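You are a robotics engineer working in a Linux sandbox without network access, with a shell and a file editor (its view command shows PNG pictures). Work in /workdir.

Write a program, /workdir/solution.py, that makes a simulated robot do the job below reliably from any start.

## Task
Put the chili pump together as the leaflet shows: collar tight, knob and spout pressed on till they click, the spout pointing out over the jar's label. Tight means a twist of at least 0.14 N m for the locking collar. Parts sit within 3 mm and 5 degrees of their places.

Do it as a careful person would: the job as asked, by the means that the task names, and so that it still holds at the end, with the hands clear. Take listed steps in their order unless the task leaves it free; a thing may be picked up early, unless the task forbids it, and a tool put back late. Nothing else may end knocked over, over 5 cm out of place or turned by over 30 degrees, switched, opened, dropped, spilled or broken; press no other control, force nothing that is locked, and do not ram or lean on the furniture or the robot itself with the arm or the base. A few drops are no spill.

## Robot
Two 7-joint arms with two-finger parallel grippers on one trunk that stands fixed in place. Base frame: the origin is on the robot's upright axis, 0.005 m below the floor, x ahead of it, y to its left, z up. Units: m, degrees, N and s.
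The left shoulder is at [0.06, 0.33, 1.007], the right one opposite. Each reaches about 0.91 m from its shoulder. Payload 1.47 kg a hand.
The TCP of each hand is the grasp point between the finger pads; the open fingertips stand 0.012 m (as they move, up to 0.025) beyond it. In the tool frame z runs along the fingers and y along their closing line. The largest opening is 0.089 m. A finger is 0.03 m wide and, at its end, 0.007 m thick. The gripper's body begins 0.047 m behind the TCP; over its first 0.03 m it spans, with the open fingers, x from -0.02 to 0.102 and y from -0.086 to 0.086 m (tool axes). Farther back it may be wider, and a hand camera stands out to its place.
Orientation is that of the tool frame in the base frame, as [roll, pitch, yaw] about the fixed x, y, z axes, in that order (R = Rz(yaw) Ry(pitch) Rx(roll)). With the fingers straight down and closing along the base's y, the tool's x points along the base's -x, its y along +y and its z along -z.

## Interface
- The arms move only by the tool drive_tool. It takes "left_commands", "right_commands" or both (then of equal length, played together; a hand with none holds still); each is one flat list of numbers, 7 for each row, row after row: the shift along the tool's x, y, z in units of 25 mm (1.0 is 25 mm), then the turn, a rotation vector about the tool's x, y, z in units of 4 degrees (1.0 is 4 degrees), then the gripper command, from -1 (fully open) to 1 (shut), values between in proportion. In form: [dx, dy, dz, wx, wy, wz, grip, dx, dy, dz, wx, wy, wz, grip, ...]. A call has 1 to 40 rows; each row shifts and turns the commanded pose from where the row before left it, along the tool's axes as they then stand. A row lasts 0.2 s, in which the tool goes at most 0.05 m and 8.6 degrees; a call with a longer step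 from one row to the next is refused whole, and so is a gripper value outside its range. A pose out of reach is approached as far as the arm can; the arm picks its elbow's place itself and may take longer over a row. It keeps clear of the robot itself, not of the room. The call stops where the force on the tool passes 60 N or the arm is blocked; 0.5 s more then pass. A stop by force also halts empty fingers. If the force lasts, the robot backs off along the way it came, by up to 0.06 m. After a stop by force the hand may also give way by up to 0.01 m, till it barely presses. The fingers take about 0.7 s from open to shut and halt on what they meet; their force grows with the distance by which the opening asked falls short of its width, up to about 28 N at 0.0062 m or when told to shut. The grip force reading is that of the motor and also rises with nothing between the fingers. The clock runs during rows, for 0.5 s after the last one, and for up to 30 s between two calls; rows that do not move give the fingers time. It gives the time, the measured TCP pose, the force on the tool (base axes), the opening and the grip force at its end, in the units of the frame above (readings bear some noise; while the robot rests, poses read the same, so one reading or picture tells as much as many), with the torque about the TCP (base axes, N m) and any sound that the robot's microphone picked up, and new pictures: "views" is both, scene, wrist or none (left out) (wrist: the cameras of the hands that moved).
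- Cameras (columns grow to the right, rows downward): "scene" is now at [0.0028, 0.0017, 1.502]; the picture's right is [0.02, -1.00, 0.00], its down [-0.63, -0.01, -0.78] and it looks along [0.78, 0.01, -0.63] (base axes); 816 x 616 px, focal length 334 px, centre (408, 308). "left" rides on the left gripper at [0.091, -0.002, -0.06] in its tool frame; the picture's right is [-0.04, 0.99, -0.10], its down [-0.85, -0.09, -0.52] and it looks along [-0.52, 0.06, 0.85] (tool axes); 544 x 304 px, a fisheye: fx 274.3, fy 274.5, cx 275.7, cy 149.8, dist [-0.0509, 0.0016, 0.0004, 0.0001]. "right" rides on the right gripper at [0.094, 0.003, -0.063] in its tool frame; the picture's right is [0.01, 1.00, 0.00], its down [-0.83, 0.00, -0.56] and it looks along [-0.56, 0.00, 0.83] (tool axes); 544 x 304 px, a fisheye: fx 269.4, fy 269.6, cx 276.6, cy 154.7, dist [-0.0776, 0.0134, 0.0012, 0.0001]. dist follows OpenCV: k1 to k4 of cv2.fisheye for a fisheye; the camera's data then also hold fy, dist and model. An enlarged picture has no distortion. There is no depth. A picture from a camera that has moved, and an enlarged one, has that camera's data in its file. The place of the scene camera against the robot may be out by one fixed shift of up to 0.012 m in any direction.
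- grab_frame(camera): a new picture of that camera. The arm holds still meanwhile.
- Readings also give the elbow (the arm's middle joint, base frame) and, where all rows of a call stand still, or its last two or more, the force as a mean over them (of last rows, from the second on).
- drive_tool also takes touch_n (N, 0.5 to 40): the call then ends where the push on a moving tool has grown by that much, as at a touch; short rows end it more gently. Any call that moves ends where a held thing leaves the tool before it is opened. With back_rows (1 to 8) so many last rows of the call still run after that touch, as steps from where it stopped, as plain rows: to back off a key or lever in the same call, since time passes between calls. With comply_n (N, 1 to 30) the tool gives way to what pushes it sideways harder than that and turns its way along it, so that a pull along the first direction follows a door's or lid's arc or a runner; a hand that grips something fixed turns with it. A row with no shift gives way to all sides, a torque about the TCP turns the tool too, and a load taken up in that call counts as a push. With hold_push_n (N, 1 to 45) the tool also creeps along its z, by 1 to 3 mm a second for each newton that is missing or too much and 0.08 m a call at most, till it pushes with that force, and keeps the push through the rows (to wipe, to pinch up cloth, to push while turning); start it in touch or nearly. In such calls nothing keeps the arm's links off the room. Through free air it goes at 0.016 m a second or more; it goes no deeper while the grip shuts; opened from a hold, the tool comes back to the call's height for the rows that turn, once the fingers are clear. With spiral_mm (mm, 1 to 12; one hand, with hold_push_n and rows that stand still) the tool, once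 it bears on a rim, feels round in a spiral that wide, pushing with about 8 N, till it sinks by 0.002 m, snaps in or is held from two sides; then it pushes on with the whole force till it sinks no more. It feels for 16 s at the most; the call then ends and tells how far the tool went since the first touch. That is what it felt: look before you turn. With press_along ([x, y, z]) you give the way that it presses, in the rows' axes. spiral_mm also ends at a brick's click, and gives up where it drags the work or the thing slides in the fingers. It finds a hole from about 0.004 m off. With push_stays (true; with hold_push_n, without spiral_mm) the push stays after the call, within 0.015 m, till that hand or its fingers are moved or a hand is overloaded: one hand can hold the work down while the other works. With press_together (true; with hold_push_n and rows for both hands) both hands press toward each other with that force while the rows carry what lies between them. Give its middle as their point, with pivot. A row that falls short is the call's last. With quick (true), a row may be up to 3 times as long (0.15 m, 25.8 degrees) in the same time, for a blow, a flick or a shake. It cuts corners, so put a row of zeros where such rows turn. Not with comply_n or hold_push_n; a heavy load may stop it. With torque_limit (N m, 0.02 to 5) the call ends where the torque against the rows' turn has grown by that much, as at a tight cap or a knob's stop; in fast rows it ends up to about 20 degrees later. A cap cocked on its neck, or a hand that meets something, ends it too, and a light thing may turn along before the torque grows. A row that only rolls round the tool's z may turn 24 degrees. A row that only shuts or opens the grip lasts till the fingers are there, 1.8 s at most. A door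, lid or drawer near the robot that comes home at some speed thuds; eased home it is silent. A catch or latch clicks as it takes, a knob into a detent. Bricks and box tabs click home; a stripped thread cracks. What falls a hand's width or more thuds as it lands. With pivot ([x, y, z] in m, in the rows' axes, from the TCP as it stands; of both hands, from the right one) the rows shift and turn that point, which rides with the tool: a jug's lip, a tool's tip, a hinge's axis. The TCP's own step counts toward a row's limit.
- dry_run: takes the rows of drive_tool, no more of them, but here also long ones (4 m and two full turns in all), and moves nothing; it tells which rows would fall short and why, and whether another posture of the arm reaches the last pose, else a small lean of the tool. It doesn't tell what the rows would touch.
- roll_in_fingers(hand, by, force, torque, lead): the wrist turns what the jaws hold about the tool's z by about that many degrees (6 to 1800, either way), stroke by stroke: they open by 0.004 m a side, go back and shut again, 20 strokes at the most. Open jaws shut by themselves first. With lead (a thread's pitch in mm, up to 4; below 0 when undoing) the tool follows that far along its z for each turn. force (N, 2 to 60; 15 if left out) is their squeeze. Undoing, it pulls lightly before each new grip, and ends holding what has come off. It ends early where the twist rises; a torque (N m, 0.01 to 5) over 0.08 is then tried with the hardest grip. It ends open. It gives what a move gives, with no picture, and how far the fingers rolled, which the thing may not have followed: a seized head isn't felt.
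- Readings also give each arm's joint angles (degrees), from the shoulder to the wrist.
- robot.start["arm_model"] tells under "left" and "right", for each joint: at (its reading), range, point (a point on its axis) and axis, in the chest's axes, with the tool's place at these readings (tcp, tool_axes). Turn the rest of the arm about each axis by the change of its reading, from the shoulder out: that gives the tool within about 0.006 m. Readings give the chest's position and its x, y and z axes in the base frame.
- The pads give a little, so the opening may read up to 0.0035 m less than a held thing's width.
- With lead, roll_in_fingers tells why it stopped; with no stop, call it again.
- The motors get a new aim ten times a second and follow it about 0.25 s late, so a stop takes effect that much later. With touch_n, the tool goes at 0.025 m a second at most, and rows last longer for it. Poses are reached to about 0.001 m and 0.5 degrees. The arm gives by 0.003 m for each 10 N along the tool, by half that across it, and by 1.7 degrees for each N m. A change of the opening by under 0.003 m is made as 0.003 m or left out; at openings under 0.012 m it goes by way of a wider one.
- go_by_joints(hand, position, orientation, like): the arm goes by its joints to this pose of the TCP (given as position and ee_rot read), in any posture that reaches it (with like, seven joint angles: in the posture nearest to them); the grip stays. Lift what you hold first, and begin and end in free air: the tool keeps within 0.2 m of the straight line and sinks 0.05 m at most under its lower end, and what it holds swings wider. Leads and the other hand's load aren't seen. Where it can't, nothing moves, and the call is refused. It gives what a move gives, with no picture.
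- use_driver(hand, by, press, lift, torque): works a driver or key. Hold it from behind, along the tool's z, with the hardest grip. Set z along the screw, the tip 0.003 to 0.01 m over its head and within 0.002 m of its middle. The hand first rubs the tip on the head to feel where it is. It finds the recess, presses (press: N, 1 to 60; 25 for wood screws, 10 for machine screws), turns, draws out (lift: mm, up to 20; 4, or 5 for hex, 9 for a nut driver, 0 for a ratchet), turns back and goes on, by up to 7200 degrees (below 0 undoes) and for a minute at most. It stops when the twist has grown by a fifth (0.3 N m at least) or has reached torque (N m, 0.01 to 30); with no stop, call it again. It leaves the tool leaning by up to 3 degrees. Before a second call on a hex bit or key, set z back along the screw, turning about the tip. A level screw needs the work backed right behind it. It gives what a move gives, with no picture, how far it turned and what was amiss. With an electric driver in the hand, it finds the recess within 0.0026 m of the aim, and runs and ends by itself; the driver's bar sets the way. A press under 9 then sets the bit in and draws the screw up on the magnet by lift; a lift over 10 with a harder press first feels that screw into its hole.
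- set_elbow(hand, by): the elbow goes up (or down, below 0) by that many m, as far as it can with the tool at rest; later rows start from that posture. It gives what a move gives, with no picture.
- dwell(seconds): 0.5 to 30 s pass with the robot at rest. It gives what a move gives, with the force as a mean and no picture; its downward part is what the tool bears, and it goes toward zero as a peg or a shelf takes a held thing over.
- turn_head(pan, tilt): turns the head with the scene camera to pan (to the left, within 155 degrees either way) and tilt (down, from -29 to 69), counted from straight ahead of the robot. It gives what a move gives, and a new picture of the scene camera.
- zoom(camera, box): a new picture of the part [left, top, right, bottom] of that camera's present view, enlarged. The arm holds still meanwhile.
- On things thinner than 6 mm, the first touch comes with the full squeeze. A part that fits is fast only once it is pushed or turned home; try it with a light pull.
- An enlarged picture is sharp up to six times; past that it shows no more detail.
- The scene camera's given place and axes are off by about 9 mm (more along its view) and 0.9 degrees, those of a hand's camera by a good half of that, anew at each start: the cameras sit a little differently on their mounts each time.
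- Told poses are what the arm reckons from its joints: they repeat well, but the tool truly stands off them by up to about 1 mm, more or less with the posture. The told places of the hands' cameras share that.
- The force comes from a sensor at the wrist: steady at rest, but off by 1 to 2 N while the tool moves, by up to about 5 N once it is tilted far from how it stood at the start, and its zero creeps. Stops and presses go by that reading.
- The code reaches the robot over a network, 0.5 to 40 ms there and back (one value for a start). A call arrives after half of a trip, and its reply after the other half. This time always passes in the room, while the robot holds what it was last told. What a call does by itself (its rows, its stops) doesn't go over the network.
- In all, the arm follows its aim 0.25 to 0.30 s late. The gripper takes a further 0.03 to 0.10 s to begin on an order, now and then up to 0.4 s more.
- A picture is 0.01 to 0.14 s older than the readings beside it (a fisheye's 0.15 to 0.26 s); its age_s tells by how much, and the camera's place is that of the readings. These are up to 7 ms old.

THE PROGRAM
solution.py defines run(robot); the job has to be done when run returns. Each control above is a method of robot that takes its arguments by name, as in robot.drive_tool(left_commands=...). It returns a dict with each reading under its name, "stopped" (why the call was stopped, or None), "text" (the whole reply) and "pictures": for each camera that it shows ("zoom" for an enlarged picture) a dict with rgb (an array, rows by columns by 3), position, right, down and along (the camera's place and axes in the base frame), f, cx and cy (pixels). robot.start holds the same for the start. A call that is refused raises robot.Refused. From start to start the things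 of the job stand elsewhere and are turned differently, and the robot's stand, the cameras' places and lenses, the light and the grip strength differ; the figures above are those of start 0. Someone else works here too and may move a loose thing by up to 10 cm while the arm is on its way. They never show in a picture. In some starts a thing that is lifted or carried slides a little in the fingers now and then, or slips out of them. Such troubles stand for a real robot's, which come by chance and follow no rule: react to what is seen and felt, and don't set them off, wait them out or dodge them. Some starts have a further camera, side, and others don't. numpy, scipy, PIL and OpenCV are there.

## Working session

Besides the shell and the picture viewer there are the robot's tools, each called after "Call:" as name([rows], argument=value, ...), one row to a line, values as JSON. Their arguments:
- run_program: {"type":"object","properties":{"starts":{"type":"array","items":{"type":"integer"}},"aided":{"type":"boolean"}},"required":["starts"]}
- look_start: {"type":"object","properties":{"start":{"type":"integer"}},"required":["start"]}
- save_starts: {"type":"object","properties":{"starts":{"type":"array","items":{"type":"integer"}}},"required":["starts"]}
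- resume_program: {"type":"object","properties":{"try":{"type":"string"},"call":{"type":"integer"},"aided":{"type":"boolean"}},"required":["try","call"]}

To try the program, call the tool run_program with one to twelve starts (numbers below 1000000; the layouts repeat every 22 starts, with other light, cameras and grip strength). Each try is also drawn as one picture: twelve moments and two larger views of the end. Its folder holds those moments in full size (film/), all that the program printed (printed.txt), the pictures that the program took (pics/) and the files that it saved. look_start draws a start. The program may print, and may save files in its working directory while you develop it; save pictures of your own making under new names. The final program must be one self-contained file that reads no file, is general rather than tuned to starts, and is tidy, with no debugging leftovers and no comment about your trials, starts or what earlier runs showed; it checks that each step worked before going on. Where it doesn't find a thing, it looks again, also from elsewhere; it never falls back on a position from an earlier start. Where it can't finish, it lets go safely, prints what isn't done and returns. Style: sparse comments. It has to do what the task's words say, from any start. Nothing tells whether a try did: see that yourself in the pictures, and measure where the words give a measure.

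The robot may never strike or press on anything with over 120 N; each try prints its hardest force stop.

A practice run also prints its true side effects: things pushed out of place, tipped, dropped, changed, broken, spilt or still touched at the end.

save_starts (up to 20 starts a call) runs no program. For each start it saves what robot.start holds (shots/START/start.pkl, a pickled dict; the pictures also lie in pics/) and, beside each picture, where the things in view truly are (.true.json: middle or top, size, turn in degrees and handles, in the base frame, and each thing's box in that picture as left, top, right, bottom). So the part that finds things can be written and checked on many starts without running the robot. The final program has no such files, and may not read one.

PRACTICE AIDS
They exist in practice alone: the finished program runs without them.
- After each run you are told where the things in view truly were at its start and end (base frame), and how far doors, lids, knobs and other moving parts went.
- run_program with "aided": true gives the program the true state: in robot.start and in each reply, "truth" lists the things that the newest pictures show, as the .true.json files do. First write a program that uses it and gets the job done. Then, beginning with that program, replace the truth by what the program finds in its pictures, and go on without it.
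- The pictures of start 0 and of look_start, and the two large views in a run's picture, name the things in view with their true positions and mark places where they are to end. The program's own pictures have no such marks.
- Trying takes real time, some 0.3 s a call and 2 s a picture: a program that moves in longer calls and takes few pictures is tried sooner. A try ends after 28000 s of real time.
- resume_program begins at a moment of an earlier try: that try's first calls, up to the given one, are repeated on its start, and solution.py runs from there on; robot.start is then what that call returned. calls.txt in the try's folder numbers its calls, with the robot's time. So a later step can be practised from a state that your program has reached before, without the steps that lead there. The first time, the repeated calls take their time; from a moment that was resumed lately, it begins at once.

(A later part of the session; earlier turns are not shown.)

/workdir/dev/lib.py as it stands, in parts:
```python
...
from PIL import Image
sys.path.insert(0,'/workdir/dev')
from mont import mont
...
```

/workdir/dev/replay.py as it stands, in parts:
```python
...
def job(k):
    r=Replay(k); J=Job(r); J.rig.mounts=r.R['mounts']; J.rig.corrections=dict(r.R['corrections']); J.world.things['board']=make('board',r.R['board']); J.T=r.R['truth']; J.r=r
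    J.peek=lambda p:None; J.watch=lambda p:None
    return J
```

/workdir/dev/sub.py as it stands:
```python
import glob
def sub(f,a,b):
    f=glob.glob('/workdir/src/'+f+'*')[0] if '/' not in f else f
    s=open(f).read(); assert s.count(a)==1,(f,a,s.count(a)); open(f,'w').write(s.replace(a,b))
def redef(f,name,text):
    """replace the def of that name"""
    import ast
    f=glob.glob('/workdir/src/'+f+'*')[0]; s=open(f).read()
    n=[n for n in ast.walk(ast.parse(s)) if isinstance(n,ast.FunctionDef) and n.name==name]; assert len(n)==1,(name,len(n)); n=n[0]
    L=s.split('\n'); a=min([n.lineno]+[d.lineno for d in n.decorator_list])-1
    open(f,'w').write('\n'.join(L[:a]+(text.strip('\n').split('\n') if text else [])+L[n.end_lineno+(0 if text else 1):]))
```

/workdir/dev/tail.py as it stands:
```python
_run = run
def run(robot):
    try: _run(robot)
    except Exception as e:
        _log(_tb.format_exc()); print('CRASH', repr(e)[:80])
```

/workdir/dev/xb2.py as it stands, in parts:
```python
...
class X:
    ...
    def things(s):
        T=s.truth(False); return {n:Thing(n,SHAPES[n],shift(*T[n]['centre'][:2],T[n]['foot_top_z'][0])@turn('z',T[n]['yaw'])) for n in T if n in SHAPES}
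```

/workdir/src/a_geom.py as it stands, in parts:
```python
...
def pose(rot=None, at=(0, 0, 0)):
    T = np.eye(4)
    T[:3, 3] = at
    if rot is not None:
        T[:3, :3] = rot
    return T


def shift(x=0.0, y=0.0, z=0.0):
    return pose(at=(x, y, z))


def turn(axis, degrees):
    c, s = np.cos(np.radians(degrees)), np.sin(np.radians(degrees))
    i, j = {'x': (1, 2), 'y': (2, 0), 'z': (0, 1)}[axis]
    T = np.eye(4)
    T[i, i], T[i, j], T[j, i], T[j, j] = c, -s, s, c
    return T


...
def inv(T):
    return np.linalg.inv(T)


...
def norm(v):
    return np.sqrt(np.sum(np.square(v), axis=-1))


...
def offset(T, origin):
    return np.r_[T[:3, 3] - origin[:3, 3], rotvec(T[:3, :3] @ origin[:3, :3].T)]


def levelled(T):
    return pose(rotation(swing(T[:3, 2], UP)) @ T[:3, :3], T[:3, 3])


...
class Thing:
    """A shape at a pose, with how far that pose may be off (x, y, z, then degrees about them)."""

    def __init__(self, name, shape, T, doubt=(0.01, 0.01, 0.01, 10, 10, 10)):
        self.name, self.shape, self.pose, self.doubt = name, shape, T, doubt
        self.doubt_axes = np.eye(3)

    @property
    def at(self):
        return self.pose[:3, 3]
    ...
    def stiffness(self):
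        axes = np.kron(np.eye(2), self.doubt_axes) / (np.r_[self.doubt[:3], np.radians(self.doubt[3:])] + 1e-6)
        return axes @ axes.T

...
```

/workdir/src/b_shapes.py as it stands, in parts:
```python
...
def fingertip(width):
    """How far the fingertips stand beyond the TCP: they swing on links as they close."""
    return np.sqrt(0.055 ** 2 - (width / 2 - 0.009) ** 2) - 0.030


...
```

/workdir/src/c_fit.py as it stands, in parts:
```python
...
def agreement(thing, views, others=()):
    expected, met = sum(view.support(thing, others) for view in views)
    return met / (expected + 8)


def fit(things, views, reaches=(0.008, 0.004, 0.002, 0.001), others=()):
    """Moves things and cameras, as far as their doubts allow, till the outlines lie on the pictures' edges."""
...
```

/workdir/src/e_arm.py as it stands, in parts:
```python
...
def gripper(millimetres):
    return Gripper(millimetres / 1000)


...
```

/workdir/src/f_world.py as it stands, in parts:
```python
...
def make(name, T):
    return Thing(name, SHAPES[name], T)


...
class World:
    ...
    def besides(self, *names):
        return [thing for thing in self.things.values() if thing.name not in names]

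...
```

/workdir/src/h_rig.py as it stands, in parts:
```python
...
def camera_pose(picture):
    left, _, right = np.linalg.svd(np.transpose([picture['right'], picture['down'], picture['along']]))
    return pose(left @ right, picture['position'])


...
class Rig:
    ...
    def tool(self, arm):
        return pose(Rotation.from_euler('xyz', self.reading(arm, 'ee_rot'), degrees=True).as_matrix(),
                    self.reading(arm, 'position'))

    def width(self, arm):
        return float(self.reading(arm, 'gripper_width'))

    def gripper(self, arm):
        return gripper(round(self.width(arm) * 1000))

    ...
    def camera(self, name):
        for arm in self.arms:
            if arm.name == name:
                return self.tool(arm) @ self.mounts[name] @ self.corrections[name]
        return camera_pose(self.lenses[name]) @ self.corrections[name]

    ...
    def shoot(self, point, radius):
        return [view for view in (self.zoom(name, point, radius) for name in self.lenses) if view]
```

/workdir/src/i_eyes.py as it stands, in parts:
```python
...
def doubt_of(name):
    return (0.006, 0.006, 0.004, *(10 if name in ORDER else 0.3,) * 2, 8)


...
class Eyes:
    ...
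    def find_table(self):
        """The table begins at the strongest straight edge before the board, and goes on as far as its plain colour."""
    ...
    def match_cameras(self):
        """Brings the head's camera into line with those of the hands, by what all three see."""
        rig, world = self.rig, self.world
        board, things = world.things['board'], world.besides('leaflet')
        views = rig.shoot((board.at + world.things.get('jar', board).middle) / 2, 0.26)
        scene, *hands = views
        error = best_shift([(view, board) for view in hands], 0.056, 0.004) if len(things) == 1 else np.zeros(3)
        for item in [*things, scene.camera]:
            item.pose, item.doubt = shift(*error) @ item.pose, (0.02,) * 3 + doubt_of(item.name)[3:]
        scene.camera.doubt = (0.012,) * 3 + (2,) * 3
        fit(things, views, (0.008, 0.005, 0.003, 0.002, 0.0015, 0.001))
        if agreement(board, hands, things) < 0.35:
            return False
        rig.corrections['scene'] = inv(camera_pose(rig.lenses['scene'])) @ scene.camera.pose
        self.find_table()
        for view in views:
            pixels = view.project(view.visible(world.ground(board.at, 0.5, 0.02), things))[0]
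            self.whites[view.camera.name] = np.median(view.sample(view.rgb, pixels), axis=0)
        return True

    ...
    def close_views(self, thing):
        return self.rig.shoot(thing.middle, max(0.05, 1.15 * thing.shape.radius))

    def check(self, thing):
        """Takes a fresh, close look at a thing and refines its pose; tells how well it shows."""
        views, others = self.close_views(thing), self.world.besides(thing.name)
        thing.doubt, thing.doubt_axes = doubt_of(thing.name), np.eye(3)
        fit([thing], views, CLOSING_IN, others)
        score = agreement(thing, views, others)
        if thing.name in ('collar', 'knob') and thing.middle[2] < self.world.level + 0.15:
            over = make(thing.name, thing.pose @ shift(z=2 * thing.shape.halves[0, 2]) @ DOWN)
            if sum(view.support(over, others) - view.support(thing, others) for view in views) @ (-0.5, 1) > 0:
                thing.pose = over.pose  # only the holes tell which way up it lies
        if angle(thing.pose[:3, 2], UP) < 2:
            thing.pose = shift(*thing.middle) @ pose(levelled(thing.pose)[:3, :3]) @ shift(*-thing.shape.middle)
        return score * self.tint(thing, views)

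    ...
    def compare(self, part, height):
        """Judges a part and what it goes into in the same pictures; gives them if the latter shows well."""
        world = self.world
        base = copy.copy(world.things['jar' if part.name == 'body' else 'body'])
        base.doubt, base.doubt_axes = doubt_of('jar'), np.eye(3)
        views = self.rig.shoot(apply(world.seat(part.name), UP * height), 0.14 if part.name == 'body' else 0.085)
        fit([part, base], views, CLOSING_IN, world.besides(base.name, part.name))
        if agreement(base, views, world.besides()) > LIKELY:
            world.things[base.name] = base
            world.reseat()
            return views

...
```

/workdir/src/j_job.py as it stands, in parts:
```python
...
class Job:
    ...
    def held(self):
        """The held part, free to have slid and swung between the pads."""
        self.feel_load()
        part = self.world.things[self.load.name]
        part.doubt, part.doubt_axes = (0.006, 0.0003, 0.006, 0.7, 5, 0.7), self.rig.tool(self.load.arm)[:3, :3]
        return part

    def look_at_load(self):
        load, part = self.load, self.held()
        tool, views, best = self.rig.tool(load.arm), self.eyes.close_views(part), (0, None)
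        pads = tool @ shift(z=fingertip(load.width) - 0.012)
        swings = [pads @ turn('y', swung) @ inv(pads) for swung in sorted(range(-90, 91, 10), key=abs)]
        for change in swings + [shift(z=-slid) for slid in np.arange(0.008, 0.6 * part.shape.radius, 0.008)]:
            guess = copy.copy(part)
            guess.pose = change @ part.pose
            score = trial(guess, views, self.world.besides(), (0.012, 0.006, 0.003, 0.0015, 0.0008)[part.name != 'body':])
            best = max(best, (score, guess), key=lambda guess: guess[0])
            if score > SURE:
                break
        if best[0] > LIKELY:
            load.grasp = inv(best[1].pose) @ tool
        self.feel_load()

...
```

```bash
cd /workdir/dev && cat > /tmp/e.py <<'E'
import sys; sys.path.insert(0,'/workdir/dev')
from sub import *
sub('a','''    """A shape at a pose, with how far that pose may be off (x, y, z, then degrees about them)."""''','''    """A shape at a pose, with how far that pose may be off: along, then in degrees about, the axes of a hinge."""''')
sub('a',"        self.doubt_axes = np.eye(3)\n","        self.hinge = None\n")
sub('a','''        axes = np.kron(np.eye(2), self.doubt_axes) / (np.r_[self.doubt[:3], np.radians(self.doubt[3:])] + 1e-6)
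''','''        hinge = shift(*self.at) if self.hinge is None else self.hinge
        axes = np.kron(np.eye(2), hinge[:3, :3])
        axes[3:, :3] = np.cross(hinge[:3, 3] - self.at, hinge[:3, :3].T).T
        axes /= np.r_[self.doubt[:3], np.radians(self.doubt[3:])] + 1e-6
''')
sub('i',"thing.doubt, thing.doubt_axes = doubt_of(thing.name), np.eye(3)","thing.doubt, thing.hinge = doubt_of(thing.name), None")
sub('i',"base.doubt, base.doubt_axes = doubt_of('jar'), np.eye(3)","base.doubt, base.hinge = doubt_of('jar'), None")
sub('j',"part.doubt, part.doubt_axes = (0.006, 0.0003, 0.006, 0.7, 5, 0.7), self.rig.tool(self.load.arm)[:3, :3]","part.doubt, part.hinge = (0.006, 0.0003, 0.006, 0.7, 5, 0.7), self.rig.pads(self.load.arm)")
sub('j',"        pads = tool @ shift(z=fingertip(load.width) - 0.012)\n        swings = [pads @ turn('y', swung) @ inv(pads)","        swings = [part.hinge @ turn('y', swung) @ inv(part.hinge)")
sub('h',"    def gripper(self, arm):","    def pads(self, arm):\n        return self.tool(arm) @ shift(z=fingertip(self.width(arm)) - 0.012)\n\n    def gripper(self, arm):")
sub('i','''        scene.camera.doubt = (0.012,) * 3 + (2,) * 3
''','''        scene.camera.doubt = (0.012,) * 3 + (2,) * 3
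        for view, arm in zip(hands, rig.arms):
            view.camera.doubt, view.camera.hinge = (X[0],) * 3 + (X[1],) * 3, rig.pads(arm)
        for t in things: t.doubt=(0.02,)*3+(X[2],X[2],8) if t.pose[2,2]>.999 else t.doubt; t.pose=levelled(t.pose) if t.pose[2,2]>.999 else t.pose
''')
sub('i','''        rig.corrections['scene'] = inv(camera_pose(rig.lenses['scene'])) @ scene.camera.pose
        self.find_table()
        for view in views:
''','''        for view in views[:X[3]]:
            rig.corrections[view.camera.name] = rig.corrections[view.camera.name] @ inv(rig.camera(view.camera.name)) @ view.camera.pose
        self.find_table()
        for view in views:
''')
E
cp -r ../src /tmp/src_bak; python /tmp/e.py; cat > x6.py <<'E'
from replay import *
ks=[k for k in range(22) if k!=20]
G=Eyes.check.__globals__
def one(k):
    G['X']=(.00007,.035,.3,1)
    J=job(k); J.eyes.match_cameras(); W=J.world; J.eyes.find_table=lambda:0; c0=dict(J.rig.corrections); out=[]
    for X in eval(sys.argv[1]):
        G['X']=X; J.rig.corrections=dict(c0)
        for n,T in pickle.load(open(f'../rec/w{k}.pkl','rb'))['things'].items(): W.things[n]=make(n,T)
        rest={n:W.things.pop(n) for n in list(W.things) if n not in ('body','jar','board')}
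        J.eyes.match_cameras(); W.things.update(rest); E=[];S=[]
        for n in ('body','jar','plunger','knob'):
            t=W.things[n]; S.append(J.eyes.check(t)); E.append((t.middle-J.T[n]['centre'])*1000)
        out.append((np.array(E),S,[offset(inv(c0[n])@J.rig.corrections[n],np.eye(4))[3:]*57.3 for n in ('left','right')]))
    return out
import multiprocessing as mp
cv2.setNumThreads(1)
with mp.Pool(2) as P: RR=P.map(one,ks)
for X,R in zip(eval(sys.argv[1]),zip(*RR)):
    E=np.array([r[0] for r in R]); S=np.array([r[1] for r in R]); A=np.array([r[2] for r in R])
    print(X,'rms',np.sqrt((E**2).sum(-1).mean(0)).round(1),'max',norm(E).max(0).round(1),'mean',E.mean((0,1)).round(1),'score',S.mean(0).round(2),'rot',A.mean(0).round(2).ravel(),A.std(0).round(2).ravel(),'L7',norm(E[7]).round(1))
E
time python x6.py "[(.00007,.035,.3,1),(.00007,.035,.02,1),(.00003,.1,.02,3),(.00003,.04,.02,3),(.0001,.04,.005,3)]"
```

```text
(7e-05, 0.035, 0.3, 1) rms [1.9 3.4 2.9 2.4] max [3.8 5.5 6.7 5.1] mean [ 0.9 -0.3 -0. ] score [0.81 0.8  0.78 0.82] rot [ 0.  0. -0.  0.  0.  0.] [0. 0. 0. 0. 0. 0.] L7 [3.8 4.5 6.7 5.1]
(7e-05, 0.035, 0.02, 1) rms [1.9 3.5 3.  2.5] max [3.7 5.4 7.  5. ] mean [ 0.9 -0.3  0.1] score [0.81 0.8  0.78 0.82] rot [ 0.  0. -0.  0.  0.  0.] [0. 0. 0. 0. 0. 0.] L7 [3.7 4.4 7.  5. ]
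(3e-05, 0.1, 0.02, 3) rms [3.5 4.9 4.4 4.4] max [5.1 6.7 7.2 5.9] mean [ 2.8 -0.4 -2.6] score [0.82 0.81 0.81 0.87] rot [ 0.2   0.15 -0.02  0.18 -0.17  0.01] [0.14 0.09 0.07 0.15 0.08 0.07] L7 [2.3 3.6 3.7 4. ]
(3e-05, 0.04, 0.02, 3) rms [2.5 4.1 3.3 3.2] max [4.3 6.3 5.3 5.1] mean [ 1.9 -0.5 -1.2] score [0.81 0.81 0.8  0.86] rot [ 0.09  0.07  0.    0.08 -0.1  -0.01] [0.1  0.07 0.05 0.1  0.05 0.05] L7 [2.8 2.3 4.2 3.4]
(0.0001, 0.04, 0.005, 3) rms [2.6 4.1 3.3 3.2] max [4.3 6.2 5.3 5.1] mean [ 1.9 -0.5 -1.2] score [0.81 0.81 0.8  0.86] rot [ 0.09  0.06 -0.    0.08 -0.1  -0.01] [0.09 0.07 0.05 0.1  0.05 0.05] L7 [2.7 2.3 4.1 3.3]
real	4m29.500s
user	7m31.185s
sys	0m1.637s
```

```bash
cd /workdir/dev && cat > x8.py <<'E'
from replay import *
ks=[k for k in range(22) if k!=20]
G=Eyes.check.__globals__; G['X']=(.00007,.035,.3,1)
def one(k):
    J=job(k); J.eyes.match_cameras(); W=J.world; out={}
    for n,T in pickle.load(open(f'../rec/w{k}.pkl','rb'))['things'].items(): W.things[n]=make(n,T)
    for wide in (1,0):
      for n in ('board','jar','body','collar'):
        t=W.things[n]
        if n not in J.T: continue
        c=np.array(J.T[n]['centre'])
        for v in (J.rig.shoot((W.things['board'].at+W.things['jar'].middle)/2,.26) if wide else J.eyes.close_views(t)):
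            u=copy.copy(t); u.doubt=(.05,.05,.05,.3,.3,5); v.camera.doubt=(0,)*6; fit([u],[v],(.006,.004,.002,.001,.001,.0005),W.besides(n))
            if agreement(u,[v],W.besides(n))>.6 and u.pose[2,2]>.99: out[wide,n,v.camera.name]=(norm(u.middle-v.camera.at)/norm(c-v.camera.at)-1)*100
    return out
import multiprocessing as mp
cv2.setNumThreads(1)
with mp.Pool(2) as P: RR=P.map(one,ks)
for key in sorted({k for r in RR for k in r}):
    x=[r[key] for r in RR if key in r]
    if key[2]!='scene': print(key,len(x),'%.2f %.2f'%(np.median(x),np.std(x)))
E
time python x8.py
```

```text
(0, 'board', 'left') 7 0.75 0.64
(0, 'board', 'right') 12 0.57 0.40
(0, 'body', 'left') 20 0.43 0.26
(0, 'body', 'right') 20 0.32 0.23
(0, 'collar', 'left') 16 0.99 0.18
(0, 'collar', 'right') 19 0.76 0.20
(0, 'jar', 'left') 21 0.77 0.30
(0, 'jar', 'right') 21 0.87 0.30
(1, 'board', 'left') 12 0.72 0.26
(1, 'board', 'right') 12 1.01 0.43
(1, 'body', 'left') 20 0.71 0.17
(1, 'body', 'right') 20 0.69 0.26
(1, 'collar', 'left') 16 1.40 0.26
(1, 'collar', 'right') 19 1.05 0.23
(1, 'jar', 'left') 21 0.97 0.53
(1, 'jar', 'right') 21 0.77 0.39
real	1m18.752s
user	2m19.162s
sys	0m1.674s
```

```bash
cd /workdir; ls; wc -l src/*; cat dev/mk.sh; diff -r /tmp/src_bak src | head -120
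```

```text
__pycache__
dev
pics
rec
runs
shots
solution.py
src
start0
view
   257 src/a_geom.py
   112 src/b_shapes.py
   134 src/c_fit.py
    98 src/d_search.py
   122 src/e_arm.py
   131 src/f_world.py
   312 src/g_plan.py
   146 src/h_rig.py
   229 src/i_eyes.py
   506 src/j_job.py
  2047 total
#!/bin/bash
cd /workdir; if [ "$1" = final ]; then cat src/*.py > solution.py; else cat src/*.py dev/debug.py $@ dev/tail.py > solution.py; fi; python -m py_compile solution.py; wc -l solution.py
diff -r /tmp/src_bak/a_geom.py src/a_geom.py
225c225
<     """A shape at a pose, with how far that pose may be off (x, y, z, then degrees about them)."""
---
>     """A shape at a pose, with how far that pose may be off: along, then in degrees about, the axes of a hinge."""
229c229
<         self.doubt_axes = np.eye(3)
---
>         self.hinge = None
243c243,246
<         axes = np.kron(np.eye(2), self.doubt_axes) / (np.r_[self.doubt[:3], np.radians(self.doubt[3:])] + 1e-6)
---
>         hinge = shift(*self.at) if self.hinge is None else self.hinge
>         axes = np.kron(np.eye(2), hinge[:3, :3])
>         axes[3:, :3] = np.cross(hinge[:3, 3] - self.at, hinge[:3, :3].T).T
>         axes /= np.r_[self.doubt[:3], np.radians(self.doubt[3:])] + 1e-6
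diff -r /tmp/src_bak/h_rig.py src/h_rig.py
44a45,47
>     def pads(self, arm):
>         return self.tool(arm) @ shift(z=fingertip(self.width(arm)) - 0.012)
> 
diff -r /tmp/src_bak/i_eyes.py src/i_eyes.py
119a120,122
>         for view, arm in zip(hands, rig.arms):
>             view.camera.doubt, view.camera.hinge = (X[0],) * 3 + (X[1],) * 3, rig.pads(arm)
>         for t in things: t.doubt=(0.02,)*3+(X[2],X[2],8) if t.pose[2,2]>.999 else t.doubt; t.pose=levelled(t.pose) if t.pose[2,2]>.999 else t.pose
123c126,127
<         rig.corrections['scene'] = inv(camera_pose(rig.lenses['scene'])) @ scene.camera.pose
---
>         for view in views[:X[3]]:
>             rig.corrections[view.camera.name] = rig.corrections[view.camera.name] @ inv(rig.camera(view.camera.name)) @ view.camera.pose
169c173
<         thing.doubt, thing.doubt_axes = doubt_of(thing.name), np.eye(3)
---
>         thing.doubt, thing.hinge = doubt_of(thing.name), None
200c204
<         base.doubt, base.doubt_axes = doubt_of('jar'), np.eye(3)
---
>         base.doubt, base.hinge = doubt_of('jar'), None
diff -r /tmp/src_bak/j_job.py src/j_job.py
185c185
<         part.doubt, part.doubt_axes = (0.006, 0.0003, 0.006, 0.7, 5, 0.7), self.rig.tool(self.load.arm)[:3, :3]
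---
>         part.doubt, part.hinge = (0.006, 0.0003, 0.006, 0.7, 5, 0.7), self.rig.pads(self.load.arm)
191,192c191
<         pads = tool @ shift(z=fingertip(load.width) - 0.012)
<         swings = [pads @ turn('y', swung) @ inv(pads) for swung in sorted(range(-90, 91, 10), key=abs)]
---
>         swings = [part.hinge @ turn('y', swung) @ inv(part.hinge) for swung in sorted(range(-90, 91, 10), key=abs)]
```

```bash
cd /workdir; cat src/a_geom.py src/b_shapes.py src/c_fit.py
```

```text
"""Assembles the chili pump: body, plunger, collar, knob and spout, in the leaflet's order.

Parts are found by matching their outlines in the pictures, and every move is checked
against a model of the arms and of what was seen. Units: metres, degrees, newtons.
"""
import contextlib
import copy
import functools
import itertools
import re

import cv2
import numpy as np
from scipy.linalg import block_diag
from scipy.spatial import ConvexHull
from scipy.spatial.transform import Rotation

UP = np.array([0.0, 0.0, 1.0])


# ---------------------------------------------------------------- poses

def pose(rot=None, at=(0, 0, 0)):
    T = np.eye(4)
    T[:3, 3] = at
    if rot is not None:
        T[:3, :3] = rot
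    return T


def shift(x=0.0, y=0.0, z=0.0):
    return pose(at=(x, y, z))


def turn(axis, degrees):
    c, s = np.cos(np.radians(degrees)), np.sin(np.radians(degrees))
    i, j = {'x': (1, 2), 'y': (2, 0), 'z': (0, 1)}[axis]
    T = np.eye(4)
    T[i, i], T[i, j], T[j, i], T[j, j] = c, -s, s, c
    return T


def spins(degrees):
    return np.array([turn('z', a) for a in degrees])


def inv(T):
    return np.linalg.inv(T)


def apply(T, points):
    """The points as placed by one pose, or by each of many."""
    return np.asarray(points) @ np.swapaxes(T[..., :3, :3], -1, -2) + (T[:3, 3] if T.ndim == 2 else T[..., None, :3, 3])


def norm(v):
    return np.sqrt(np.sum(np.square(v), axis=-1))


def unit(v):
    return np.asarray(v) / (norm(v)[..., None] + 1e-12)


def wrap(degrees):
    return (degrees + 180) % 360 - 180


def heading(v):
    return np.degrees(np.arctan2(v[1], v[0]))


def angle(a, b):
    return np.degrees(np.arccos(np.clip(np.sum(unit(a) * unit(b), axis=-1), -1, 1)))


def rotation(vector):
    return Rotation.from_rotvec(vector).as_matrix()


def rotvec(R):
    return Rotation.from_matrix(R).as_rotvec()


def swing(a, b):
    """The shortest rotation vector that takes direction a to direction b."""
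    return unit(np.cross(a, b)) * np.radians(angle(a, b))


def nudged(T, step):
    return pose(rotation(step[3:]) @ T[:3, :3], T[:3, 3] + step[:3])


def offset(T, origin):
    return np.r_[T[:3, 3] - origin[:3, 3], rotvec(T[:3, :3] @ origin[:3, :3].T)]


def levelled(T):
    return pose(rotation(swing(T[:3, 2], UP)) @ T[:3, :3], T[:3, 3])


# ---------------------------------------------------------------- shapes

class Shape:
    """Boxes and cylinders, with sample points of the edges that a camera can see on them."""

    def __init__(self, spacing):
        self.spacing = spacing
        self.frames = np.zeros((0, 4, 4))
        self.halves = np.zeros((0, 3))
        self.round = np.zeros(0, bool)
        self.edges = np.zeros((0, 7))  # point, direction, signed radius of a limb about it

    def solid(self, T, half, is_round=False):
        self.frames = np.concatenate([self.frames, [inv(T)]])
        self.halves = np.vstack([self.halves, half])
        self.round = np.append(self.round, is_round)
        return self

    def line(self, a, b, radius=0.0):
        a, b = np.array(a, float), np.array(b, float)
        n = max(1, round(norm(b - a) / self.spacing))
        rows = [[*(a + (b - a) * (i + 0.5) / n), *unit(b - a), radius] for i in range(n)]
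        self.edges = np.vstack([self.edges, rows])
        return self

    def ring(self, radius, z, x=0.0, y=0.0):
        turns = np.linspace(0, 2 * np.pi, max(12, round(2 * np.pi * radius / self.spacing)), endpoint=False)
        rows = [[x + radius * c, y + radius * s, z, -s, c, 0, 0] for c, s in zip(np.cos(turns), np.sin(turns))]
        self.edges = np.vstack([self.edges, rows])
        return self

    def rectangle(self, half_x, half_y, z, y=0.0, corner=0.003):
        for s in (-1, 1):
            self.line((s * half_x, y - half_y + corner, z), (s * half_x, y + half_y - corner, z))
            self.line((corner - half_x, y + s * half_y, z), (half_x - corner, y + s * half_y, z))
        return self

    def block(self, xs, ys, zs):
        ends = np.array([xs, ys, zs], float)
        return self.solid(shift(*ends.mean(1)), np.ptp(ends, axis=1) / 2)

    def rod(self, a, b, radius, outline=True):
        a, b = np.array(a, float), np.array(b, float)
        self.solid(pose(rotation(swing(UP, b - a)), (a + b) / 2), [radius, radius, norm(b - a) / 2], True)
        return self.line(a, b, radius).line(a, b, -radius) if outline else self

    def drum(self, radius, low, high, x=0.0, y=0.0):
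        return self.rod((x, y, low), (x, y, high), radius).ring(radius, low, x, y).ring(radius, high, x, y)

    def joined(self, other, T):
        both = copy.copy(self)
        both.frames = np.concatenate([self.frames, other.frames @ inv(T)])
        both.halves, both.round = np.vstack([self.halves, other.halves]), np.append(self.round, other.round)
        edges = np.c_[apply(T, other.edges[:, :3]), other.edges[:, 3:6] @ T[:3, :3].T, other.edges[:, 6]]
        both.edges = np.vstack([self.edges, edges])
        return both

    def local(self, points):
        return points @ self.frames[:, :3, :3].transpose(0, 2, 1) + self.frames[:, None, :3, 3]

    def distance(self, points):
        """Signed distance of points, given in the shape's frame."""
        p = np.abs(self.local(points))
        p[self.round, :, 0] = np.hypot(p[self.round, :, 0], p[self.round, :, 1])
        p[self.round, :, 1] = -1
        p -= self.halves[:, None]
        return (norm(np.maximum(p, 0)) + np.minimum(p.max(-1), 0)).min(0)

    def hides(self, points, eye, grow):
        p = self.local(points)
        d = self.local(eye[None]) - p
        d[np.abs(d) < 1e-9] = 1e-9
        half = np.maximum(self.halves + grow, 1e-4)[:, None]
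        near, far = (-np.sign(d) * half - p) / d, (np.sign(d) * half - p) / d
        flat_p, flat_d = p[self.round, :, :2], d[self.round, :, :2]
        a, b = (flat_d ** 2).sum(-1), (flat_p * flat_d).sum(-1)
        root = np.sqrt(np.maximum(b * b - a * ((flat_p ** 2).sum(-1) - half[self.round, :, 0] ** 2), 0))
        near[self.round, :, :2] = ((-b - root) / a)[..., None]
        far[self.round, :, :2] = ((-b + root) / a)[..., None]
        return (np.minimum(far.min(-1), 1) > np.maximum(near.max(-1), 0)).any(0)

    def outline(self, eye):
        """Edge points as seen from the eye; those of round limbs move to the silhouette."""
        points, along, radius = self.edges[:, :3], self.edges[:, 3:6], self.edges[:, 6:]
        toward = eye - points
        toward -= along * (toward * along).sum(1, keepdims=True)
        sine = np.minimum(np.abs(radius) / (norm(toward)[:, None] + 1e-9), 1)
        toward = unit(toward)
        return points + np.abs(radius) * sine * toward + radius * np.sqrt(1 - sine ** 2) * np.cross(along, toward)

    def skin(self, spacing):
        """Points all over the surface."""
        found = []
        for frame, half, is_round in zip(self.frames, self.halves, self.round):
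            xs, ys, zs = (np.linspace(-h, h, int(np.ceil(2 * h / spacing)) + 1) for h in half)
            if is_round:
                turns = np.linspace(0, 2 * np.pi, max(8, int(2 * np.pi * half[0] / spacing)), endpoint=False)
                p = [(half[0] * np.cos(a), half[0] * np.sin(a), z) for a in turns for z in zs]
                p = np.array(p + [(0, 0, -half[2]), (0, 0, half[2])])
            else:
                p = np.array(list(itertools.product(xs, ys, zs)))
                p = p[(np.abs(p) > half - 1e-9).any(1)]
            found.append(apply(inv(frame), p))
        found = np.vstack(found)
        return found[self.distance(found) > -0.001]

    def hull(self):
        return self.skin(1)

    def middle(self):
        return (self.hull.min(0) + self.hull.max(0)) / 2

    def radius(self):
        return norm(self.hull - self.middle).max()

    def points(self):
        return self.skin(0.003 + self.radius / 8)


class Thing:
    """A shape at a pose, with how far that pose may be off: along, then in degrees about, the axes of a hinge."""

    def __init__(self, name, shape, T, doubt=(0.01, 0.01, 0.01, 10, 10, 10)):
        self.name, self.shape, self.pose, self.doubt = name, shape, T, doubt
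        self.hinge = None

    @property
    def at(self):
        return self.pose[:3, 3]

    @property
    def middle(self):
        return self.point(self.shape.middle)

    def point(self, local):
        return apply(self.pose, local)

    def stiffness(self):
        hinge = shift(*self.at) if self.hinge is None else self.hinge
        axes = np.kron(np.eye(2), hinge[:3, :3])
        axes[3:, :3] = np.cross(hinge[:3, 3] - self.at, hinge[:3, :3].T).T
        axes /= np.r_[self.doubt[:3], np.radians(self.doubt[3:])] + 1e-6
        return axes @ axes.T

    def distance(self, points):
        return self.shape.distance(apply(inv(self.pose), points))

    def hides(self, points, eye, grow):
        back = inv(self.pose)
        hidden = norm(np.cross(unit(points - eye), self.middle - eye)) < 1.1 * self.shape.radius
        if hidden.any():
            hidden[hidden] = self.shape.hides(apply(back, points[hidden]), apply(back, eye), grow)
        return hidden


# Each part's frame has z up as assembled. The label, the nipple and the spout lie toward -y.
JAR_HEIGHT = 0.125
LIP, PLATE_UNDER, PLATE_TOP, BARREL_TOP = 0.103, 0.109, 0.112, 0.162
BARREL_Y, NIPPLE_Y = 0.025, -0.035
NIPPLE_FOOT, NIPPLE_TOP = 0.117, 0.130
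BOARD_HALF, BOARD_TOP = (0.125, 0.09), 0.010
BOARD_PEGS = ((0.0175, 0.028, 0.020, 0.045), (0.0058, 0.026, 0.095, 0.050), (0.005, 0.034, 0.095, -0.015))
ORDER = ('body', 'plunger', 'collar', 'knob', 'spout')
ROUND = ('plunger', 'collar', 'knob')
ON_ITS_SIDE = [turn('y', 99), turn('y', -99)]  # how the spout lies
# The body's place is given against the jar, the others' against the body.
SEATS = {'body': shift(z=JAR_HEIGHT - PLATE_UNDER), 'plunger': shift(0, BARREL_Y, 0.113),
         'collar': shift(0, BARREL_Y, 0.149), 'knob': shift(0, BARREL_Y, 0.200), 'spout': shift(0, NIPPLE_Y, NIPPLE_FOOT)}
# How far above its place a part begins to enter.
ENTRY = {'body': PLATE_UNDER, 'plunger': 0.050, 'collar': 0.063, 'knob': 0.012, 'spout': 0.013}
SPOUT_PATH = np.array([(0, y, z) for y, z in [
    (0, 24), (0, 44.3), (-1.1, 49.3), (-4.1, 53.3), (-8.5, 55.8), (-13.5, 56.2),
    (-53.4, 51.1), (-57.1, 50), (-60.1, 47.9), (-62.4, 45), (-63.7, 41.5), (-66, 30)]]) / 1000


def jar_shape():
    shape = Shape(0.003).block((-0.048, 0.048), (-0.068, 0.068), (0, 0.003))
    shape.rectangle(0.0498, 0.0698, 0.1245, corner=0.006).rectangle(0.0479, 0.0679, 0.1245, corner=0.006)
    shape.rectangle(0.05, 0.07, 0.0005, corner=0.006)
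    for s in (-1, 1):
        shape.block((s * 0.0498, s * 0.0479), (-0.067, 0.067), (0, 0.1245))
        shape.block((-0.047, 0.047), (s * 0.0698, s * 0.0679), (0, 0.1245))
        for t in (-1, 1):
            shape.rod((s * 0.045, t * 0.065, 0.003), (s * 0.045, t * 0.065, 0.122), 0.005)
    return shape


def body_shape():
    shape = Shape(0.004).block((-0.0277, 0.0277), (-0.0517, 0.0477), (0, 0.0137))
    shape.rectangle(0.0277, 0.0497, 0.0005, -0.002).rectangle(0.0277, 0.0497, 0.0137, -0.002)
    shape.rod((0, BARREL_Y, 0.014), (0, BARREL_Y, LIP), 0.016).rod((0, NIPPLE_Y, 0.014), (0, NIPPLE_Y, LIP), 0.007)
    shape.block((-0.046, 0.046), (-0.066, 0.066), (LIP, PLATE_UNDER))
    shape.block((-0.0517, 0.0517), (-0.0717, 0.0717), (PLATE_UNDER + 0.0003, PLATE_TOP - 0.0003))
    shape.rectangle(0.0517, 0.0717, PLATE_UNDER + 0.0003).rectangle(0.0517, 0.0717, PLATE_TOP - 0.0003)
    shape.spacing = 0.002
    shape.drum(0.016, PLATE_TOP, BARREL_TOP, 0, BARREL_Y).ring(0.0128, BARREL_TOP, 0, BARREL_Y)
    shape.spacing = 0.0015
    shape.drum(0.011, PLATE_TOP, NIPPLE_FOOT, 0, NIPPLE_Y)
    shape.rod((0, NIPPLE_Y, NIPPLE_FOOT), (0, NIPPLE_Y, NIPPLE_TOP - 0.001), 0.006)
    return shape.ring(0.006, NIPPLE_FOOT, 0, NIPPLE_Y).ring(0.0057, NIPPLE_TOP, 0, NIPPLE_Y)


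def plunger_shape():
    shape = Shape(0.002).drum(0.012, 0.0005, 0.010).drum(0.012, 0.042, 0.045)
    shape.rod((0, 0, 0.010), (0, 0, 0.042), 0.0085, False)
    return shape.rod((0, 0, 0.045), (0, 0, 0.099), 0.004).ring(0.0036, 0.0996)


def collar_shape():
    return Shape(0.002).drum(0.022, 0, 0.019).ring(0.0046, 0.019).ring(0.017, 0)


def knob_shape():
    return Shape(0.002).drum(0.018, 0, 0.0175).rod((0, 0, 0.0175), (0, 0, 0.022), 0.011, False).ring(0.005, 0)


def spout_shape():
    shape = Shape(0.002).drum(0.011, 0, 0.020).ring(0.0077, 0).rod((0, 0, 0.02), (0, 0, 0.024), 0.006, False)
    for a, b in zip(SPOUT_PATH, SPOUT_PATH[1:]):
        shape.rod(a, b, 0.00495)
    return shape


def board_shape():
    shape = Shape(0.006).block((-0.1245, 0.1245), (-0.0895, 0.0895), (0, BOARD_TOP - 0.0003))
    shape.rectangle(0.1245, 0.0895, BOARD_TOP - 0.001, corner=0.006).rectangle(0.1245, 0.0895, 0, corner=0.006)
    shape.spacing = 0.003
    for radius, top, x, y in BOARD_PEGS:
        shape.drum(radius, BOARD_TOP, top, x, y)
    return shape


def leaflet_shape():
    shape = Shape(0.008).block((-0.21, 0.21), (0.002, 0.19), (0, 0.002))
    sheet = shift(z=0.002) @ turn('x', 60)
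    shape.solid(sheet @ shift(0, 0.151, -0.002), (0.21, 0.151, 0.002))
    for x, top in ((-0.21, 0.302), (-0.105, 0.27), (0, 0.27), (0.105, 0.27), (0.21, 0.302)):
        shape.line(*apply(sheet, [(x, 0, 0), (x, top, 0)]))
    for y in (0, 0.302):
        shape.line(*apply(sheet, [(-0.21, y, 0), (0.21, y, 0)]))
    return shape.line((0.21, 0, 0.002), (0.21, 0.19, 0.002)).line((-0.21, 0.19, 0.002), (0.21, 0.19, 0.002))


def fingertip(width):
    """How far the fingertips stand beyond the TCP: they swing on links as they close."""
    return np.sqrt(0.055 ** 2 - (width / 2 - 0.009) ** 2) - 0.030


def finger_outline(width):
    shape, tip = Shape(0.0011), fingertip(width)
    for s in (-1, 1):
        pad, plate, back = s * width / 2, s * (width / 2 + 0.00691), s * (width / 2 + 0.01391)
        shape.block((-0.014, 0.015), (pad + s * 0.0003, plate), (tip - 0.044, tip - 0.0015))
        shape.line((-0.01434, pad, tip - 0.036), (-0.01434, pad, tip - 0.006))
        shape.line((-0.011, pad, tip - 0.00036), (0.011, pad, tip - 0.00036))
        shape.line((0.01607, plate, tip - 0.014), (0.01607, plate, tip - 0.004))
        shape.line((0.015, pad + s * 0.0025, tip - 0.0003), (0.015, pad + s * 0.006, tip - 0.0003))
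        shape.line((0.008, back, tip - 0.028), (0.008, back, tip - 0.012))
        shape.line((0.007, pad + s * 0.010, tip - 0.0092), (0.007, pad + s * 0.0135, tip - 0.0092))
    return shape


SHAPES = {'jar': jar_shape(), 'body': body_shape(), 'plunger': plunger_shape(), 'collar': collar_shape(),
          'knob': knob_shape(), 'spout': spout_shape(), 'board': board_shape(), 'leaflet': leaflet_shape()}
SHAPES['pump'] = SHAPES['jar'].joined(SHAPES['body'], SEATS['body'])


# ---------------------------------------------------------------- fitting shapes to pictures

class View:
    """A picture without distortion. Views from one stand share a camera, whose pose may be refined."""

    def __init__(self, picture, camera):
        self.rgb = np.ascontiguousarray(picture['rgb'])
        self.f = picture['f']
        self.centre = np.array([picture['cx'], picture['cy']]) - 0.5
        self.size = np.array(self.rgb.shape[1::-1])
        self.camera = camera
        self.screens = []  # the robot's own parts that may be in the way
        self.marks = []  # things whose place is known for sure
        self.blurs = {}

    def blurred(self, sigma):
        if sigma not in self.blurs:
            self.blurs[sigma] = cv2.GaussianBlur(np.sqrt(self.rgb.astype(np.float32) + 10) * 22, (0, 0), sigma)
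        return self.blurs[sigma]

    def project(self, points):
        p = (np.asarray(points) - self.camera.at) @ self.camera.pose[:3, :3]
        depth = np.maximum(p[..., 2], 1e-4)
        return p[..., :2] / depth[..., None] * self.f + self.centre, depth

    def rays(self, pixels):
        flat = (np.asarray(pixels) - self.centre) / self.f
        return np.concatenate([flat, np.ones_like(flat[..., :1])], -1) @ self.camera.pose[:3, :3].T

    def on_level(self, pixels, z):
        rays = self.rays(pixels)
        return self.camera.at + rays * ((z - self.camera.at[2]) / np.minimum(rays[..., 2], -1e-3))[..., None]

    def holds(self, pixels, margin=3):
        return ((pixels > margin) & (pixels < self.size - 1 - margin)).all(-1)

    def sample(self, image, pixels):
        count = pixels.size // 2
        maps = np.resize(pixels.astype(np.float32), (count // 256 + 1, 256, 2))
        got = cv2.remap(image, maps, None, cv2.INTER_LINEAR, borderMode=cv2.BORDER_REPLICATE)
        return got.reshape(-1, *image.shape[2:])[:count].reshape(pixels.shape[:-1] + image.shape[2:])

    def visible(self, points, things):
        points = points[self.holds(self.project(points)[0])]
        for thing in [*things, *self.screens]:
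            points = points[~thing.hides(points, self.camera.at, -0.0002)]
        return points

    def trace(self, thing, others=()):
        """The thing's visible edge points: their numbers, places, pixels, picture normals and depths."""
        eye = apply(inv(thing.pose), self.camera.at)
        local = thing.shape.outline(eye)
        points = thing.point(local)
        pixels, depth = self.project(points)
        along = self.project(points + 1e-4 * thing.shape.edges[:, 3:6] @ thing.pose[:3, :3].T)[0] - pixels
        keep = np.flatnonzero(self.holds(pixels) & (norm(along) > 0.25e-4 * self.f / depth))
        keep = keep[~thing.shape.hides(local[keep], eye, -0.0003)]
        for other in [*others, *self.screens]:
            if other.name != thing.name and len(keep):
                keep = keep[~other.hides(points[keep], self.camera.at, -0.0002)]
        return keep, points[keep], pixels[keep], unit(along[keep])[:, ::-1] * [1, -1], depth[keep]

    def edges_near(self, pixels, normals, reach):
        """The four strongest edges that cross each normal within reach: offsets (pixels) and strengths."""
        step = 1 if reach < 16 else 2 if reach < 48 else 4
        ticks = np.arange(-int(reach / step) - 3, int(reach / step) + 4) * step
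        along = normals[:, None, None, ::-1] * [1, -1] * (np.arange(-2, 3) * 1.5 * step)[:, None, None]
        grid = pixels[:, None, None] + along + normals[:, None, None] * ticks[:, None]
        strip = self.sample(self.blurred(0.7 * step), grid)
        across = norm(strip[:, :, 2:].mean(1) - strip[:, :, :-2].mean(1))
        askew = norm(strip[:, 3:, 1:-1].mean(1) - strip[:, :2, 1:-1].mean(1)) / 2.25
        left, mid, right = across[:, :-2], across[:, 1:-1], across[:, 2:]
        strength = mid ** 2 / (mid ** 2 + 8 ** 2) * (1 + mid / (mid + 60)) / 1.5
        strength *= (mid > left) & (mid >= right) & (mid > 3)
        strength *= np.exp(-(askew[:, 1:-1] / (0.45 * mid + 0.5)) ** 2)
        place = ticks[2:-2] + step * 0.5 * (right - left) / np.maximum(2 * mid - left - right, 1e-6)
        best = np.argsort(-strength, axis=1)[:, :4]
        strength = np.take_along_axis(strength, best, 1)
        return np.take_along_axis(place, best, 1) * (strength > 0), strength

    def support(self, thing, others=()):
        """How many edge points of the thing should show, and how many of them do."""
        _, _, pixels, normals, depth = self.trace(thing, others)
        if not len(pixels):
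            return np.zeros(2)
        tolerance = 0.8 + 0.0004 * self.f / np.median(depth)
        place, strength = self.edges_near(pixels, normals, tolerance + 2)
        return np.array([len(pixels), np.minimum((strength * (np.abs(place) < tolerance)).max(1) / 0.35, 1).sum()])


def agreement(thing, views, others=()):
    expected, met = sum(view.support(thing, others) for view in views)
    return met / (expected + 8)


def fit(things, views, reaches=(0.008, 0.004, 0.002, 0.001), others=()):
    """Moves things and cameras, as far as their doubts allow, till the outlines lie on the pictures' edges."""
    free = list(things) + list({id(view.camera): view.camera for view in views}.values())
    column = {id(item): 6 * k for k, item in enumerate(free)}
    priors = [item.pose for item in free]
    stiffness = block_diag(*[item.stiffness() for item in free])
    for reach in reaches:
        rows = []
        for view, thing in [(view, thing) for view in views for thing in [*things, *view.marks]]:
            _, points, pixels, normals, depth = view.trace(thing, [*things, *others])
            if len(points) < 6:
                continue
            scale = view.f / np.median(depth)
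            place, strength = view.edges_near(pixels, normals, reach * scale + 1.5)
            slant = ((pixels - view.centre) * normals).sum(1) / view.f
            slope = np.c_[normals, -slant] @ view.camera.pose[:3, :3].T * (view.f / depth)[:, None]
            jacobian = np.zeros((len(points), 6 * len(free)))
            for item, sign in ((thing, 1), (view.camera, -1)):
                if id(item) in column:
                    k = column[id(item)]
                    jacobian[:, k:k + 6] = sign * np.c_[slope, np.cross(points - item.at, slope)]
            rows.append((jacobian, place, strength, np.full(len(points), scale)))
        if not rows:
            return
        jacobian, place, strength, scale = (np.concatenate(part) for part in zip(*rows))
        drift = np.concatenate([offset(item.pose, prior) for item, prior in zip(free, priors)])
        step = np.zeros_like(drift)
        for share in (0.7, 0.7, 0.5, 0.5, 0.35, 0.35, 0.25, 0.25):
            width = (reach * scale + 1.5) * share
            likely = strength * np.exp(-0.5 * ((place - (jacobian @ step)[:, None]) / width[:, None]) ** 2)
            total = likely.sum(1)
            target = (likely * place).sum(1) / (total + 1e-9)
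            weight = total / (total + 0.25) / (2 * width) ** 2
            step = np.linalg.solve(jacobian.T @ (jacobian * weight[:, None]) + stiffness,
                                   jacobian.T @ (weight * target) - stiffness @ drift)
        for k, item in enumerate(free):
            item.pose = nudged(item.pose, step[6 * k:6 * k + 6])
```

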